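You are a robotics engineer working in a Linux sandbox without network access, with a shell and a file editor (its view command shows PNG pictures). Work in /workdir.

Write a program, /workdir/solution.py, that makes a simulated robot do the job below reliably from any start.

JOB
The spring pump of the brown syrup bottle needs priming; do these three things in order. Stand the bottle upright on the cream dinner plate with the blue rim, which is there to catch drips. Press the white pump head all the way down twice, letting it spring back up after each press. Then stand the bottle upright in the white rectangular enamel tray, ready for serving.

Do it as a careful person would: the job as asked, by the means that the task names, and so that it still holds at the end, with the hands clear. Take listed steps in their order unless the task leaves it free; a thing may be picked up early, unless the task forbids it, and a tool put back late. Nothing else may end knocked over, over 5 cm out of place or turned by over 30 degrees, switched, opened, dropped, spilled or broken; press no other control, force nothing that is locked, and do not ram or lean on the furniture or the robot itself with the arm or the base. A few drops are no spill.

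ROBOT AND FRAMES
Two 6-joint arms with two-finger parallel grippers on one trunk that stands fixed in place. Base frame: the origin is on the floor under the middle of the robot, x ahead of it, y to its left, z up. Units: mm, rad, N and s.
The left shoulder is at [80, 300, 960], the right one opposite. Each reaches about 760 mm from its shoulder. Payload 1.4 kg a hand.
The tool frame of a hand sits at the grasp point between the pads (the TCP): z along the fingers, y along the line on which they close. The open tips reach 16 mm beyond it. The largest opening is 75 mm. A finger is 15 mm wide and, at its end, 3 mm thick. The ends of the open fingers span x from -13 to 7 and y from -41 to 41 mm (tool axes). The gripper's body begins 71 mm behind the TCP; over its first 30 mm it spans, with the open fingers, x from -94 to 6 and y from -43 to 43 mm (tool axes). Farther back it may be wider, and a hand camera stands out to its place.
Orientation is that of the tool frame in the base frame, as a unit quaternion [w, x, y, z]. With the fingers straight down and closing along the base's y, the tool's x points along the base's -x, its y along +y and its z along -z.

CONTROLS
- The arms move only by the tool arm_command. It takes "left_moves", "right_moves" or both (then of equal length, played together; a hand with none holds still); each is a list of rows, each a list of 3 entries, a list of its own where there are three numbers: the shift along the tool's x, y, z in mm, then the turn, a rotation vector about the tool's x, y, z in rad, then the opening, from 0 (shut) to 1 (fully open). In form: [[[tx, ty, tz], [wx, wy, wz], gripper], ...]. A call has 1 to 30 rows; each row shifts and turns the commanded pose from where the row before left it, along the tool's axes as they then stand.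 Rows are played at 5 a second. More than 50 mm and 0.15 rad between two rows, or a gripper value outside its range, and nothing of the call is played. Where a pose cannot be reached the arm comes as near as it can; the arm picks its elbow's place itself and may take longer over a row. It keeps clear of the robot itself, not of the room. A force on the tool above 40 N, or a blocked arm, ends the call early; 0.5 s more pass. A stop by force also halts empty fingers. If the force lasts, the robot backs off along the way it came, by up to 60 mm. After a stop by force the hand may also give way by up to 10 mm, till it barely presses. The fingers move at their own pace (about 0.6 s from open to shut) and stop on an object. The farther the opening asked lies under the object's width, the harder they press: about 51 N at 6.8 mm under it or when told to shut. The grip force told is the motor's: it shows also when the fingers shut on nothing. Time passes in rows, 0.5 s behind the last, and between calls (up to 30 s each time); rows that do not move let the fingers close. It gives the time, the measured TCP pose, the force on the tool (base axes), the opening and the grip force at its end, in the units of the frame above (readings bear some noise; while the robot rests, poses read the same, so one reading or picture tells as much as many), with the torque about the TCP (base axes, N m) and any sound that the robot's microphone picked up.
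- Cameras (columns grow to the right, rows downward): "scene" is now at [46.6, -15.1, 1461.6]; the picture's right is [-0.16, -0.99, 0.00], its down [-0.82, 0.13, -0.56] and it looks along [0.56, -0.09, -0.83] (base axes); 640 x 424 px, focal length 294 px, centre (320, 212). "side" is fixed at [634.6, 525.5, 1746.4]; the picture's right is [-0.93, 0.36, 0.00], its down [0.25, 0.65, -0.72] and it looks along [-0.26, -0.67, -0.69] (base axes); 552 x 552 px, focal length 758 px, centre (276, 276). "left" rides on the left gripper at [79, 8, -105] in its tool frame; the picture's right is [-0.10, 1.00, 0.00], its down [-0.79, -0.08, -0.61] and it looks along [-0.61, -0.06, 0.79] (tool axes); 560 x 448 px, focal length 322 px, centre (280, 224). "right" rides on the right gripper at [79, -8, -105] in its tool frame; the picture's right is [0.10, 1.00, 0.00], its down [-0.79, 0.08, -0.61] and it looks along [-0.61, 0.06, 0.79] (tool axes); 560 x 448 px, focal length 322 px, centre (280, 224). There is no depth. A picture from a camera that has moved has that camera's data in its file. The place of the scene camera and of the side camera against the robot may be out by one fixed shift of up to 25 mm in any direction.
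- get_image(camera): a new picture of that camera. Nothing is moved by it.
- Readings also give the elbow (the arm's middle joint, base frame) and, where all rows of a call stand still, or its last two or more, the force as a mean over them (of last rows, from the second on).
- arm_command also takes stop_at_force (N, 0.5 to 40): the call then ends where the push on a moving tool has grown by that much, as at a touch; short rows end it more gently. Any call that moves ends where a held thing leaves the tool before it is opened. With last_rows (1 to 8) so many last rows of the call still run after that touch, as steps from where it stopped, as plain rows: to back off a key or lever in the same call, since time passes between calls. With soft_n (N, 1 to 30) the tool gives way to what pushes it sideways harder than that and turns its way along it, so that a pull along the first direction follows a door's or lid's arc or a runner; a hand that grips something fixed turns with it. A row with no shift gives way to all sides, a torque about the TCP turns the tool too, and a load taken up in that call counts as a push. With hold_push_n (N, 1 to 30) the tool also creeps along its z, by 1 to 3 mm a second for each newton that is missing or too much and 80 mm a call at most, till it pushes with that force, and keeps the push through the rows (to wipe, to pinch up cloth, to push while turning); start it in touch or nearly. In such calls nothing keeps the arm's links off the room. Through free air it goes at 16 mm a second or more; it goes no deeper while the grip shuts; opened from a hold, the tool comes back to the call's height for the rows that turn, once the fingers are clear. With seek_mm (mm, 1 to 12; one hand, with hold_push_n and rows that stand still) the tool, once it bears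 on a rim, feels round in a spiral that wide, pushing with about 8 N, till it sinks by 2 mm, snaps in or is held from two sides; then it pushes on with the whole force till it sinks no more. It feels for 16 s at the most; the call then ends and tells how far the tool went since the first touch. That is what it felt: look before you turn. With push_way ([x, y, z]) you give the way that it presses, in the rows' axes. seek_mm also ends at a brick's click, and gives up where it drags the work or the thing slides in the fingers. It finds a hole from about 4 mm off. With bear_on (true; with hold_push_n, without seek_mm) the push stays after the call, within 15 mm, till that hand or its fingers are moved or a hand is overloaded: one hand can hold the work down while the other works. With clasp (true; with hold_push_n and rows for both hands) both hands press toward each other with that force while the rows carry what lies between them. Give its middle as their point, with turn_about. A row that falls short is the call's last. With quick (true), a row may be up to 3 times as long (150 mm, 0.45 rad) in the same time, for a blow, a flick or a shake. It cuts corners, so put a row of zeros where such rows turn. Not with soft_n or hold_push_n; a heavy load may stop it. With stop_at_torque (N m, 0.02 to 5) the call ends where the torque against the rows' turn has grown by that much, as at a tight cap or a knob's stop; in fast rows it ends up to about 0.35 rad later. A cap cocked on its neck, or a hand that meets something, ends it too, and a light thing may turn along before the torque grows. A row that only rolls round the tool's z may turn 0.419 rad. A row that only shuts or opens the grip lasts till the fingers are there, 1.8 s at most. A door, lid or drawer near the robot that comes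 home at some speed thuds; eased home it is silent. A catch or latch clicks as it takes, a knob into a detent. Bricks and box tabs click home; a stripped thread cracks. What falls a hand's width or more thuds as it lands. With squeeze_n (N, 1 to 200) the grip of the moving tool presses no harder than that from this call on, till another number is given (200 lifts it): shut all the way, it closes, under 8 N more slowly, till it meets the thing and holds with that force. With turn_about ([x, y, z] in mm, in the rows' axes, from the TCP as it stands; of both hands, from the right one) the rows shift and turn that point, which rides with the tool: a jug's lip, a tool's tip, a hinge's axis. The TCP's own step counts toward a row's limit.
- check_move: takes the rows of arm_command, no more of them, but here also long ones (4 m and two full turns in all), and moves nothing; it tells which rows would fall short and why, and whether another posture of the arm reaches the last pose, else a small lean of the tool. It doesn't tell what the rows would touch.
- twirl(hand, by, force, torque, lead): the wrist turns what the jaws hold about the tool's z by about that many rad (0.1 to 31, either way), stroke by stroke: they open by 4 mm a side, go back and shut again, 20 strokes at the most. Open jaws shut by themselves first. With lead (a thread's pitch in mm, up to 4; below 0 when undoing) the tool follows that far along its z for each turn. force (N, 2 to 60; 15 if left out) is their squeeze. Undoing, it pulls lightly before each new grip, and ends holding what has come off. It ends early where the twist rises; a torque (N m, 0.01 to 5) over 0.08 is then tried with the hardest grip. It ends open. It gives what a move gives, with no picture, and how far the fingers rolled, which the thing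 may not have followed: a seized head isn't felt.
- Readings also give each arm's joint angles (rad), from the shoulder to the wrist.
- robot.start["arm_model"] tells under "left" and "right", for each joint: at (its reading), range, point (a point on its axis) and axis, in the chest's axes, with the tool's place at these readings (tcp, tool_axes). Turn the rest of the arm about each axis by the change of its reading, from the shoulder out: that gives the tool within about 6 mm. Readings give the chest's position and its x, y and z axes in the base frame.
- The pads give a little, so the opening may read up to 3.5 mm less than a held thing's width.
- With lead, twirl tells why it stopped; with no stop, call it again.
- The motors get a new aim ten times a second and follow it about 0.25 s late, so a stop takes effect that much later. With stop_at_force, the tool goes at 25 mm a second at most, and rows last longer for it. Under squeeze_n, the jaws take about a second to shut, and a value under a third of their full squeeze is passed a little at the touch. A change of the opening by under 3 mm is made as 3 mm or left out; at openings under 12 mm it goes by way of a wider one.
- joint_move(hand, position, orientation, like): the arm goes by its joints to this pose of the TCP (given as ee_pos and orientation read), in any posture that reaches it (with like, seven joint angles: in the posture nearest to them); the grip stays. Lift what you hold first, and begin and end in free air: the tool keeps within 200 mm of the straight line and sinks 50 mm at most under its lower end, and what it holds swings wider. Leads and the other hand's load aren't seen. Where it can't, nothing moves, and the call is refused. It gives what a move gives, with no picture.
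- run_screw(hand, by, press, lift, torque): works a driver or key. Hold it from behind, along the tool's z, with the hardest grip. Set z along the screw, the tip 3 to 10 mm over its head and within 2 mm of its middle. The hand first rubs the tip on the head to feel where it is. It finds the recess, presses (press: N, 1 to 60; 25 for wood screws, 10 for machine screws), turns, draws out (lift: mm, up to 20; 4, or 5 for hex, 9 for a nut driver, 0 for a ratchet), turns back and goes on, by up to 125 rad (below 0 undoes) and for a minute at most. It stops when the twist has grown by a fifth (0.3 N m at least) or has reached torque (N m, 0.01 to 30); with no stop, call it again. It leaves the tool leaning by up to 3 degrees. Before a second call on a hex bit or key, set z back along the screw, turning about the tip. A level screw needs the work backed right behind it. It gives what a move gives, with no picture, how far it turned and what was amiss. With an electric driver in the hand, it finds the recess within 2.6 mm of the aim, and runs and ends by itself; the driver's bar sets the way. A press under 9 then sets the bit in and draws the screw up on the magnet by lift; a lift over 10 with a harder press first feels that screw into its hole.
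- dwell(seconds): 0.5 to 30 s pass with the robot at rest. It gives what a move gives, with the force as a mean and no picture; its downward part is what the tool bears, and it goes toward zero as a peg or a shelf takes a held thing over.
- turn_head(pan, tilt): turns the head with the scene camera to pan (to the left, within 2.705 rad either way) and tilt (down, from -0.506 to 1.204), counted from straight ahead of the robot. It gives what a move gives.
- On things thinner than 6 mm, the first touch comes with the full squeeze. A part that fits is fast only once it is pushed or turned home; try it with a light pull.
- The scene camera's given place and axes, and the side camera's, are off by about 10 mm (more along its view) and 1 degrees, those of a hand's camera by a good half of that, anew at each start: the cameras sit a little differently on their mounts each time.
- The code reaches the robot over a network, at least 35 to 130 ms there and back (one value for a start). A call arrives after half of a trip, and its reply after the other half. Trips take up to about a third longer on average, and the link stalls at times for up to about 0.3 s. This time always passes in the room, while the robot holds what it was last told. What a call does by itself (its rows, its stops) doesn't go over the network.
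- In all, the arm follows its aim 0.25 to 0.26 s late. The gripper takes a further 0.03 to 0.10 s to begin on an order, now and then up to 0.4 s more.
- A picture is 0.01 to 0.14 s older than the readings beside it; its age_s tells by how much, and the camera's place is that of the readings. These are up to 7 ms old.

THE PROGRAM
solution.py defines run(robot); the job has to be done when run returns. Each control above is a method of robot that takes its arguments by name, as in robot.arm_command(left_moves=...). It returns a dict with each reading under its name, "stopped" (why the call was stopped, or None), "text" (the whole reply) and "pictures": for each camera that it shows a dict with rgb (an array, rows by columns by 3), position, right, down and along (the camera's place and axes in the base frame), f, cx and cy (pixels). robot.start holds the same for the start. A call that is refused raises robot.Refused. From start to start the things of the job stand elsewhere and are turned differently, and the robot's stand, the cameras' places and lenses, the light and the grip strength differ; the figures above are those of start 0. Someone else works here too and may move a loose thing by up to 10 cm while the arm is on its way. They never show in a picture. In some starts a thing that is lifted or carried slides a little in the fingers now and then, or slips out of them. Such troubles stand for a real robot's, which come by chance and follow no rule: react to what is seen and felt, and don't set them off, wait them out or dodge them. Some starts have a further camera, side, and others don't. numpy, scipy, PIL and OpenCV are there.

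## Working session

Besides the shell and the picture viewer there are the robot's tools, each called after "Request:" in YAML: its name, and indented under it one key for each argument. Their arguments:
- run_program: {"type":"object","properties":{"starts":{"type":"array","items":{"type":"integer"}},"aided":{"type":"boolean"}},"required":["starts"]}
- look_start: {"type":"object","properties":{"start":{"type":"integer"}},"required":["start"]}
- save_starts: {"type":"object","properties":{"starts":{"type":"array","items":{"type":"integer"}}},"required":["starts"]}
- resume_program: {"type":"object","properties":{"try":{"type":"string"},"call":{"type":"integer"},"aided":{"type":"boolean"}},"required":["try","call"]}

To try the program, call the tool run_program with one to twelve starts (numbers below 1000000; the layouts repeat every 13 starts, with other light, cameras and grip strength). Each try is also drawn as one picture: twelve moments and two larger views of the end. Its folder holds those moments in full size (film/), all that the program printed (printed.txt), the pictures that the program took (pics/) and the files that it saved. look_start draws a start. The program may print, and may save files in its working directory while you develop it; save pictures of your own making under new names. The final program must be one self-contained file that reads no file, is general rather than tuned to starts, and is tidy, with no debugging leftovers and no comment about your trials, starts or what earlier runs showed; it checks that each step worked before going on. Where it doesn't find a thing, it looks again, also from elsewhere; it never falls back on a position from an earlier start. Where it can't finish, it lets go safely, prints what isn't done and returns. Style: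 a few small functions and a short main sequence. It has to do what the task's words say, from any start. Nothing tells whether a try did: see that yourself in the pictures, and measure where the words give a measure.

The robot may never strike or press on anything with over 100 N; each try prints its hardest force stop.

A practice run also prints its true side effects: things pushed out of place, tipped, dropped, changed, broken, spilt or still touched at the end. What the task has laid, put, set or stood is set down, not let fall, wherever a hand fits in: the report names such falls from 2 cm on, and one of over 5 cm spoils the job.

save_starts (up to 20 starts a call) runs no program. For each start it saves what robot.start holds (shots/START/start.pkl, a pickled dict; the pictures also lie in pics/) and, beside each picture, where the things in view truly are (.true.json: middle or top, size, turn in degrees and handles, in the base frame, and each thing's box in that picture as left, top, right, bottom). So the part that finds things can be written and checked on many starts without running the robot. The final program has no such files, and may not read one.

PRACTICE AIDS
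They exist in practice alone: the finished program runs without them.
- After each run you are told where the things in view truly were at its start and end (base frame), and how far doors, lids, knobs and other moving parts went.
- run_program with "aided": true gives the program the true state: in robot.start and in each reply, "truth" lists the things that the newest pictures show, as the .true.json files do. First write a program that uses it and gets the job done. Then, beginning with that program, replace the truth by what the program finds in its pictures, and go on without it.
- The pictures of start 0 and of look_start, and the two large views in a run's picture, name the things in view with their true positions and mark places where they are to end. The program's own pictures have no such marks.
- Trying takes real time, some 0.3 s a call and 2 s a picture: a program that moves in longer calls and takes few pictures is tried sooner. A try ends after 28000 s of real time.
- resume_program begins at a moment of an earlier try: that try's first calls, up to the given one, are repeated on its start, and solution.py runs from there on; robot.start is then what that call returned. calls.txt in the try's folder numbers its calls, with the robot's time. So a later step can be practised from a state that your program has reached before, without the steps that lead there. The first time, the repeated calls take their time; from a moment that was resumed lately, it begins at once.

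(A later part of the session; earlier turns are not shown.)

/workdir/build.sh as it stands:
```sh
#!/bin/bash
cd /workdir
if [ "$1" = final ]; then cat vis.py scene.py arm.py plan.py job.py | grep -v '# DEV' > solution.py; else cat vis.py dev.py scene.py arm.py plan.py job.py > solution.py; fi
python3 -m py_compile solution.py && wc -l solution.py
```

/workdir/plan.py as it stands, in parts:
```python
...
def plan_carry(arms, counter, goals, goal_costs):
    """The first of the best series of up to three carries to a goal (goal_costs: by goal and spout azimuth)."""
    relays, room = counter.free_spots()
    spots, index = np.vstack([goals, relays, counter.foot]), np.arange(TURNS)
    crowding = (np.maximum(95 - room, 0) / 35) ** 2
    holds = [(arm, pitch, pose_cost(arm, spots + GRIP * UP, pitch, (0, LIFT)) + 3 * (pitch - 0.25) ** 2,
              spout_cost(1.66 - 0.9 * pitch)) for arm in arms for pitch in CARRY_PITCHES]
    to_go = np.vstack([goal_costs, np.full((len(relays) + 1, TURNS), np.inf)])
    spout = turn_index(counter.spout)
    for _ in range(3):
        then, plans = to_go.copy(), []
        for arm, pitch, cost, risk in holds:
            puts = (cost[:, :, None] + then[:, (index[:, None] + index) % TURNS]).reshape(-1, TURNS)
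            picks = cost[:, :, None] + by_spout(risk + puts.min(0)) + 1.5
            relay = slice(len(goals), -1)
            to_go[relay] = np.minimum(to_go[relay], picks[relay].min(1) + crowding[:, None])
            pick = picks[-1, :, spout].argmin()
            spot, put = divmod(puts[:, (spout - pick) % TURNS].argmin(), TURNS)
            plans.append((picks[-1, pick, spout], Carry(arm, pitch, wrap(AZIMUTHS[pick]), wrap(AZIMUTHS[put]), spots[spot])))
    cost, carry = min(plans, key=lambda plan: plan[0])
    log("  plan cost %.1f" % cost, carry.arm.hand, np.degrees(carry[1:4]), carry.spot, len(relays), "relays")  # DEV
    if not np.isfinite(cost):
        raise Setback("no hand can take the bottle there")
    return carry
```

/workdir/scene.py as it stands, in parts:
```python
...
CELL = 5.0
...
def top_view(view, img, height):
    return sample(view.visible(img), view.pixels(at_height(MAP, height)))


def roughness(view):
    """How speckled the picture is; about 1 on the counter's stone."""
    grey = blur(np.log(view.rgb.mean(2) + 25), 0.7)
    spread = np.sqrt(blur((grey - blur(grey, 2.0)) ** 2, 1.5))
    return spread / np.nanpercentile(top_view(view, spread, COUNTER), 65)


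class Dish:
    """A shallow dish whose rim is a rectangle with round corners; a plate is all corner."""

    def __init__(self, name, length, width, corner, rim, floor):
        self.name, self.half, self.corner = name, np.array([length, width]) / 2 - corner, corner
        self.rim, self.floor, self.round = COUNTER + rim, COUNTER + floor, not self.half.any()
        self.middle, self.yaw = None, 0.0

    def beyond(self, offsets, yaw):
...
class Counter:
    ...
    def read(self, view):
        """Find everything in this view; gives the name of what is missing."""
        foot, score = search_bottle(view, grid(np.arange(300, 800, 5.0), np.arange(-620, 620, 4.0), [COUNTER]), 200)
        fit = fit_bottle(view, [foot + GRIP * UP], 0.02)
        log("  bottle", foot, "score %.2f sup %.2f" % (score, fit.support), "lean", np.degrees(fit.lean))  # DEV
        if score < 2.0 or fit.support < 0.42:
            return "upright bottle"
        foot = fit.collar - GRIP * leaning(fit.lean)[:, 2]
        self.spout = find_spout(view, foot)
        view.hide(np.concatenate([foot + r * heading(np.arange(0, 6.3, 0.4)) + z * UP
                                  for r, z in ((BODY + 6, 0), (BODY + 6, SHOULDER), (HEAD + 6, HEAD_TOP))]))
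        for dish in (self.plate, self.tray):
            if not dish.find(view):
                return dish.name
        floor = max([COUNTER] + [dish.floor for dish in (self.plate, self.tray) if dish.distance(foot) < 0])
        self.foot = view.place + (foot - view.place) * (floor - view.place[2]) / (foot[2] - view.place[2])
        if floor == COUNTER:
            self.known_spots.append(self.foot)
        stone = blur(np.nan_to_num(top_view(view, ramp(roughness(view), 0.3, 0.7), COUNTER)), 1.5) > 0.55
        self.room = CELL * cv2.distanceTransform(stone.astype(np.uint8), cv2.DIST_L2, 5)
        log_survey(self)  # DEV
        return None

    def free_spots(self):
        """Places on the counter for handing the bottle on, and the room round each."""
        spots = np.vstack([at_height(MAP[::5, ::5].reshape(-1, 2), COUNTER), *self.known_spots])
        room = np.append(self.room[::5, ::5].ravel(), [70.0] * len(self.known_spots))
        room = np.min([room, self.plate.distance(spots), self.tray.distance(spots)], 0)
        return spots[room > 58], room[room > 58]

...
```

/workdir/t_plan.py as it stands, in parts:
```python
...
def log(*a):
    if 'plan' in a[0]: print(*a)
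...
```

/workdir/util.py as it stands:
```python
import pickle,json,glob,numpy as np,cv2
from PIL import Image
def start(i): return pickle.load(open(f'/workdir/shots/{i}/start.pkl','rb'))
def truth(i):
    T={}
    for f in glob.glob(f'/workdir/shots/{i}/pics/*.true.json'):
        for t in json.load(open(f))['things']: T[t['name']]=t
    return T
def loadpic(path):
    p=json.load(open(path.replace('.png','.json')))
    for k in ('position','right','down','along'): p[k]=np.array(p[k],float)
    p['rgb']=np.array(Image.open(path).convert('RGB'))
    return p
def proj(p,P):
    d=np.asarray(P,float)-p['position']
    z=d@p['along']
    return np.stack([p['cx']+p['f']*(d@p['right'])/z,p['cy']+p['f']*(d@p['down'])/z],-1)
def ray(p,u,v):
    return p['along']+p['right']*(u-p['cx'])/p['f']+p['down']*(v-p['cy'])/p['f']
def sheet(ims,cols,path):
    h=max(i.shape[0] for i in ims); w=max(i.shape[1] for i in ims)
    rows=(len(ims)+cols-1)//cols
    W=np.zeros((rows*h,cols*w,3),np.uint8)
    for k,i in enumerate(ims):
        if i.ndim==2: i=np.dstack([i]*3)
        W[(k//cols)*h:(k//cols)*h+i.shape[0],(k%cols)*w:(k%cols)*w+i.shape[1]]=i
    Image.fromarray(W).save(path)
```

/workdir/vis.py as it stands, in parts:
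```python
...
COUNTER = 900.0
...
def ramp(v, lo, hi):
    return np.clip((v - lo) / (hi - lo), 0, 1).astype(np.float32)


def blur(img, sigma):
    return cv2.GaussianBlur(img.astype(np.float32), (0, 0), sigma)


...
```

View /workdir/pics/v1.png

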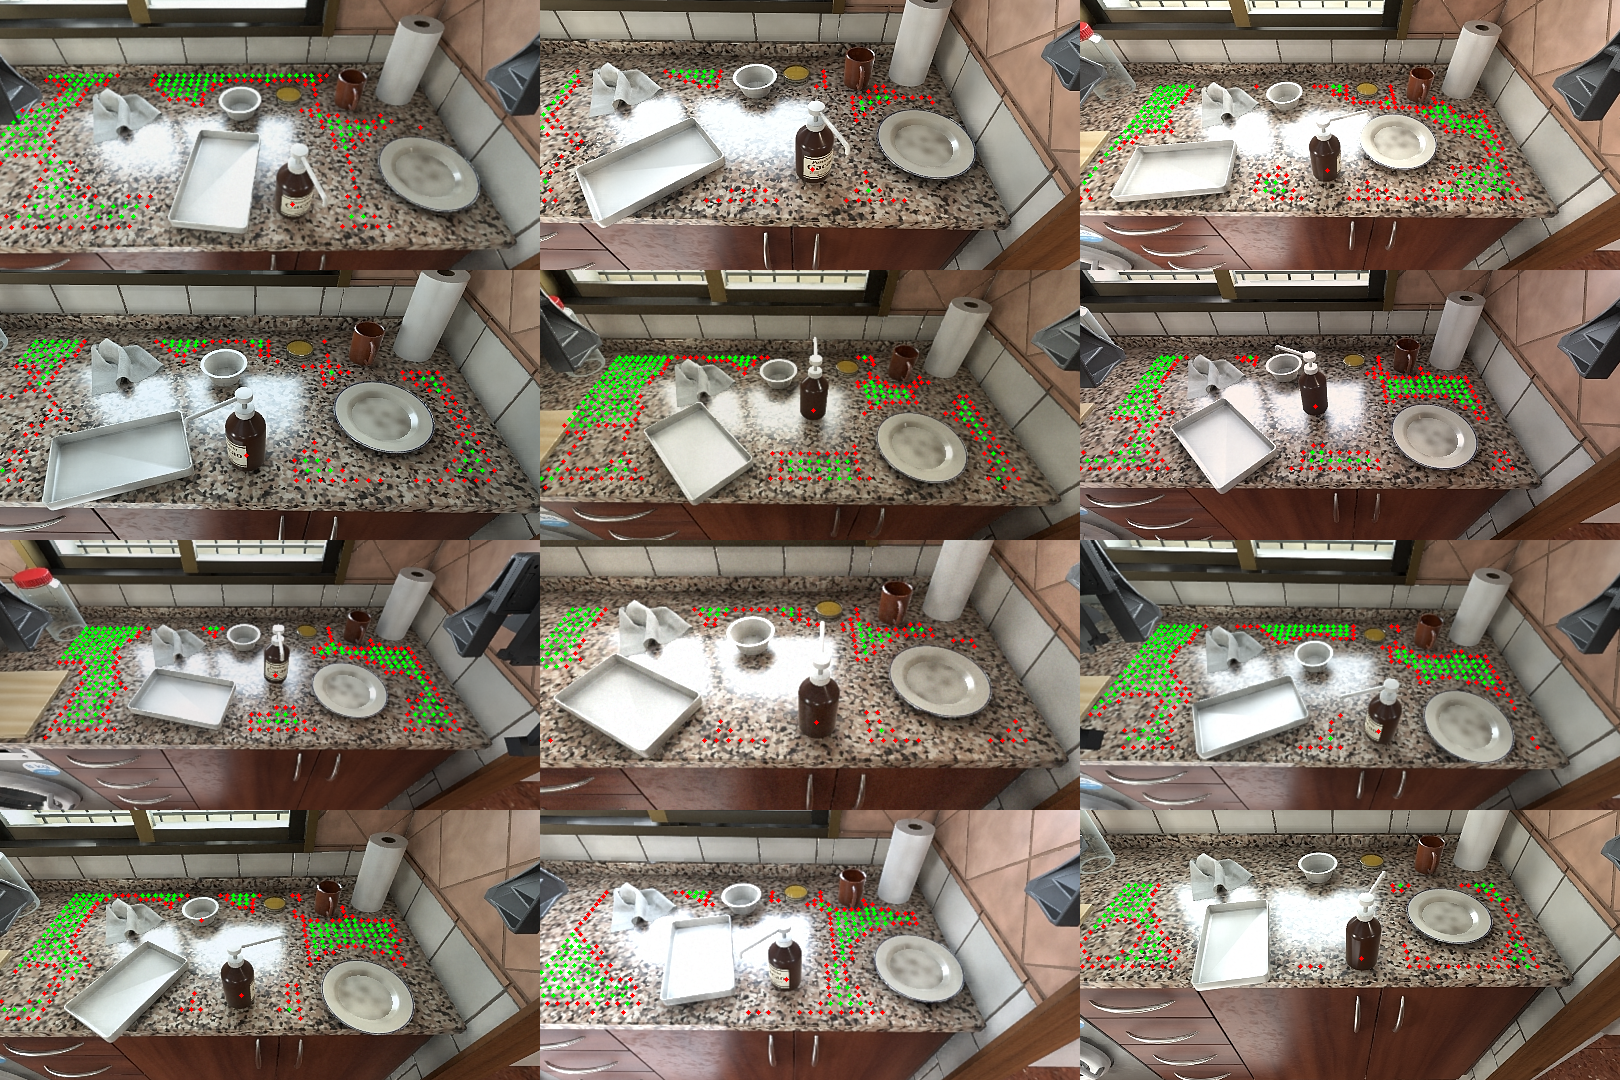

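```bash
cd /workdir; python3 - <<'E'
s=open('scene.py').read()
s=s.replace('''        stone = blur(np.nan_to_num(top_view(view, ramp(roughness(view), 0.3, 0.7), COUNTER)), 1.5) > 0.55
        self.room = CELL * cv2.distanceTransform(stone.astype(np.uint8), cv2.DIST_L2, 5)
''','''        self.room = CELL * cv2.distanceTransform(bare_stone(view).astype(np.uint8), cv2.DIST_L2, 5)
''')
s=s.replace('''class Dish:''','''def bare_stone(view):
    """Where on the map the counter is speckled and of its own hue, less the strip that may be its front face."""
    tone = np.log(view.rgb + 25)
    specks = blur(abs(tone - cv2.medianBlur(tone, 5)).mean(2), 1.5)
    specks = top_view(view, specks, COUNTER)
    hue = top_view(view, blur(tone - tone.mean(2, keepdims=True), 2.5), COUNTER)
    speckled = specks > 0.4 * np.nanpercentile(specks, 65)
    stone = speckled & (np.linalg.norm(hue - np.median(hue[speckled], 0), axis=-1) < 0.17)
    stone = blur(stone, 1.5) > 0.5
    return stone & np.roll(stone, 5, 0)


class Dish:''')
s=s.replace("return spots[room > 58], room[room > 58]","return spots[room > 52], room[room > 52]")
open('scene.py','w').write(s)
s=open('plan.py').read()
s=s.replace('''    crowding = (np.maximum(95 - room, 0) / 35) ** 2
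''','''    way = np.linalg.norm(relays - counter.foot, axis=1) + np.linalg.norm(relays - goals.mean(0), axis=1)
    bother = (np.maximum(90 - room, 0) / 35) ** 2 + (way - np.linalg.norm(goals.mean(0) - counter.foot)) / 150
''').replace("crowding[:, None]","bother[:, None]")
open('plan.py','w').write(s)
E
python3 t_plan.py | grep -v lever | cut -c1-90; ./build.sh
```

```text
0 None 0.8s foot [404.  -72.5 900. ] spout -164 plate [ 479.6 -395.7  905. ] tray [464.3  
  plan cost 4.7 left [  7. -85. -20.] [ 400. -225.  900.] 241 relays
  plan cost 2.2 right [  7. -10.   0.] [ 476.6 -379.   905. ] 241 relays
  press plan cost 0.5 right [ 37. -40.]
  plan cost 1.5 right [ 14. -15.  40.] [464.3  93.2 907. ] 241 relays
1 None 0.7s foot [510.3 -30.  900. ] spout -152 plate [ 577.2 -301.8  905. ] tray [506.  3
  plan cost 4.8 left [ 14. -70.   0.] [510.3 -30.  900. ] 99 relays
  plan cost 2.6 right [14.  0. 10.] [ 568.7 -287.1  905. ] 99 relays
  press plan cost 1.0 right [ 25. -35.]
  plan cost 3.4 right [14.  0. 30.] [510.3 -30.  900. ] 99 relays
  plan cost 1.5 left [ 14. -35.   0.] [506.  335.9 907. ] 99 relays
2 None 0.7s foot [491.   36.2 900. ] spout -70 plate [ 591.  -176.3  905. ] tray [486.3 44
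  plan cost 2.7 right [14. 10. 30.] [ 578.  -165.4  905. ] 249 relays
  press plan cost 1.4 right [ 20. -25.]
  plan cost 3.0 left [  0. -40.  20.] [486.3 443.1 907. ] 249 relays
3 None 0.7s foot [463.2  30.  900. ] spout 126 plate [ 567.2 -291.1  905. ] tray [452.1 29
  plan cost 2.2 right [ 14.  45. -10.] [ 558.7 -305.9  905. ] 194 relays
  press plan cost 1.1 right [ 20. -40.]
  plan cost 3.3 right [14. 20.  5.] [ 450. -100.  900.] 194 relays
  plan cost 1.5 left [ 14. -25.   0.] [452.1 297.6 907. ] 194 relays
4 None 0.7s foot [612.  -41.1 900. ] spout 0 plate [ 464.7 -322.1  905. ] tray [457.6 276.
  plan cost 1.8 right [14. 25. -5.] [ 451.7 -311.1  905. ] 276 relays
  press plan cost 0.3 right [ 45. -15.]
  plan cost 2.7 right [ 0.  0. 55.] [428.3 249.2 907. ] 276 relays
5 None 0.7s foot [628.7  78.5 900. ] spout 62 plate [ 500. -260.  905.] tray [480.3 324.2 
  plan cost 2.3 right [ 0. 35.  5.] [ 484.  -265.8  905. ] 211 relays
  press plan cost 0.4 right [ 37. -25.]
  plan cost 3.1 right [14. 10. 30.] [450.   0. 900.] 211 relays
  plan cost 1.5 left [ 14. -30.   5.] [480.3 324.2 907. ] 211 relays
6 None 0.7s foot [634.3 -52.1 900. ] spout -180 plate [ 556.1 -270.2  905. ] tray [525.8 2
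  plan cost 6.9 right [  0.  70. -20.] [ 553.1 -287.   905. ] 238 relays
  press plan cost 0.8 right [ 30. -35.]
  plan cost 2.1 right [ 7.  5. 45.] [521.2 200.5 907. ] 238 relays
7 None 0.7s foot [471.5 -36.  900. ] spout -6 plate [ 583.8 -329.1  905. ] tray [520.2 384
  plan cost 2.3 right [14. 30.  5.] [ 567.8 -323.3  905. ] 144 relays
  press plan cost 0.9 right [ 30. -35.]
  plan cost 3.4 right [14. -5. 30.] [471.5 -36.  900. ] 144 relays
  plan cost 1.5 left [ 14. -40.  10.] [520.2 384.6 907. ] 144 relays
8 None 0.7s foot [ 422.6 -102.9  900. ] spout 106 plate [ 433.3 -332.   905. ] tray [468.5
  plan cost 1.8 right [14. 30.  5.] [ 430.4 -348.7  905. ] 254 relays
  press plan cost 0.2 right [ 45. -25.]
  plan cost 2.3 right [ 0. 10. 55.] [476.8 227.4 907. ] 254 relays
9 None 0.7s foot [442.2  49.4 900. ] spout -72 plate [ 433.  -273.9  905. ] tray [463.7 34
  plan cost 2.0 right [ 7. 20. -5.] [ 436.  -257.2  905. ] 249 relays
  press plan cost 0.3 right [45. 20.]
  plan cost 2.2 left [  0. -55.   5.] [463.7 341.1 907. ] 249 relays
10 None 0.7s foot [500.8  36.3 900. ] spout 136 plate [ 529.6 -314.3  905. ] tray [570.4 2
  plan cost 2.0 right [ 14.  55. -10.] [ 521.1 -329.   905. ] 186 relays
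  press plan cost 0.6 right [ 30. -40.]
  plan cost 3.3 right [14. 10.  0.] [ 525. -100.  900.] 186 relays
  plan cost 1.7 left [  7. -30.  -5.] [570.4 274.5 907. ] 186 relays
11 None 0.7s foot [576.9 -55.2 900. ] spout -24 plate [ 727.7 -310.6  905. ] tray [625.9 2
  plan cost 6.0 right [ 7. 10.  5.] [ 711.7 -304.8  905. ] 180 relays
  press plan cost 2.6 right [ 10. -35.]
  plan cost 3.6 right [14.  0. 30.] [576.9 -55.2 900. ] 180 relays
  plan cost 1.5 left [ 14. -35.   0.] [625.9 278.4 907. ] 180 relays
12 None 0.7s foot [658.7  99.6 900. ] spout -64 plate [ 429.6 -147.   905. ] tray [465.8 2
  plan cost 1.8 left [ 14. -20. -45.] [ 426.6 -130.3  905. ] 89 relays
  press plan cost 0.3 right [45. 10.]
  plan cost 1.5 left [ 14. -50. -15.] [465.8 212.4 907. ] 89 relays
920 solution.py
```

View /workdir/pics/v1.png

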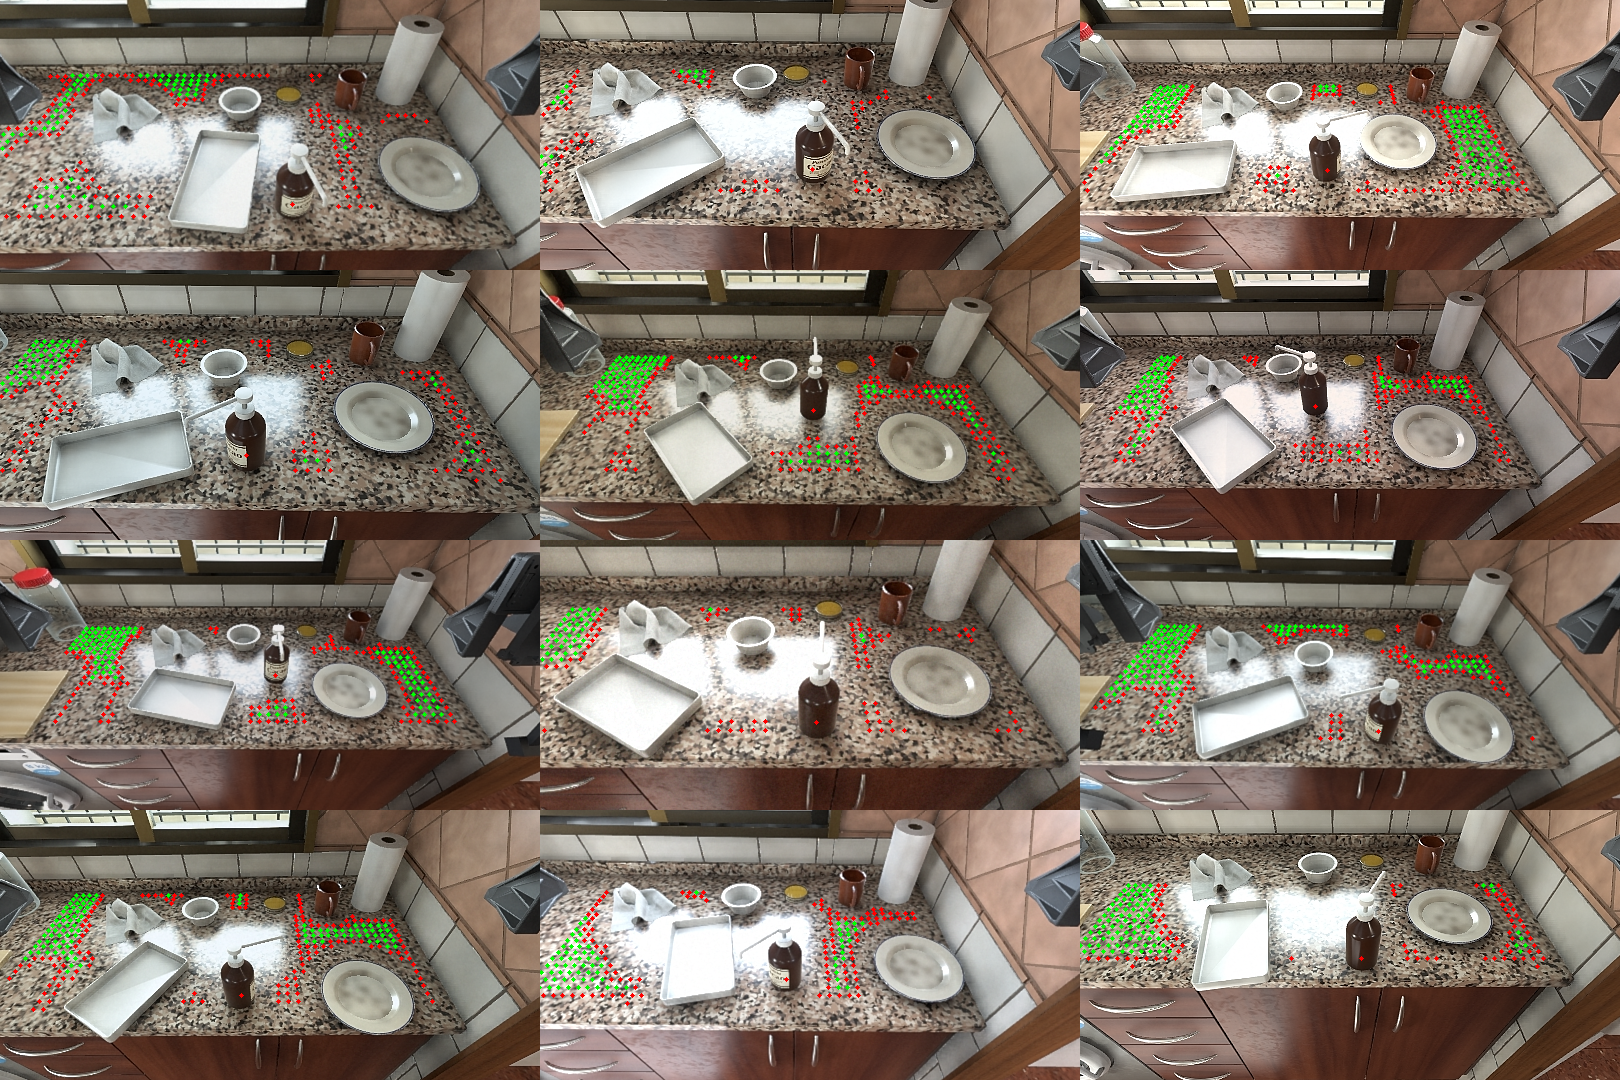

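Request:
run_program:
  starts: [4]
  aided: true

```text
start 4: the program ran to its end; ended at 287 s after 341 calls; force stops 0; side effects: enamel was pushed out of place; picture: runs/014_start4/film.png
truly, at the start (base frame, mm): cocoa syrup bottle middle [608.0, -24.0, 977.0], turned 89.0 degrees; dirty plate middle [473.0, -305.0, 912.0], turned 95.0 degrees; syrup pump middle [631.0, -24.0, 1080.0], slid to -0.0 (shut 0.0, open 16.0); enamel tray middle [459.0, 285.0, 915.0], turned 43.0 degrees; top kitchen drawer middle [560.0, 523.0, 752.0], slid to 0.0 (shut 0.0, open 432.0)
truly, at the end (base frame, mm): cocoa syrup bottle middle [406.0, 342.0, 981.0], turned 100.0 degrees; dirty plate middle [473.0, -305.0, 912.0], turned 95.0 degrees; syrup pump middle [429.0, 346.0, 1084.0], slid to -0.0 (shut 0.0, open 16.0); enamel tray middle [409.0, 340.0, 915.0], turned 49.0 degrees
truly, parts that move: syrup pump slides from 0 (shut) to 16 (open) mm: -0 at the start, -0 to 16 on the way, -0 at the end; top kitchen drawer slides from 0 (shut) to 432 (open) mm: 0 at the start, 0 to 0 on the way, 0 at the end
Trying again: the tray is not to be seen.
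Trying again: the tray is not to be seen.
Trying again: the tray is not to be seen.
Trying again: the tray is not to be seen.
Trying again: the tray is not to be seen.
Trying again: the tray is not to be seen.
Trying again: the tray is not to be seen.
Trying again: the tray is not to be seen.
Not done.
```

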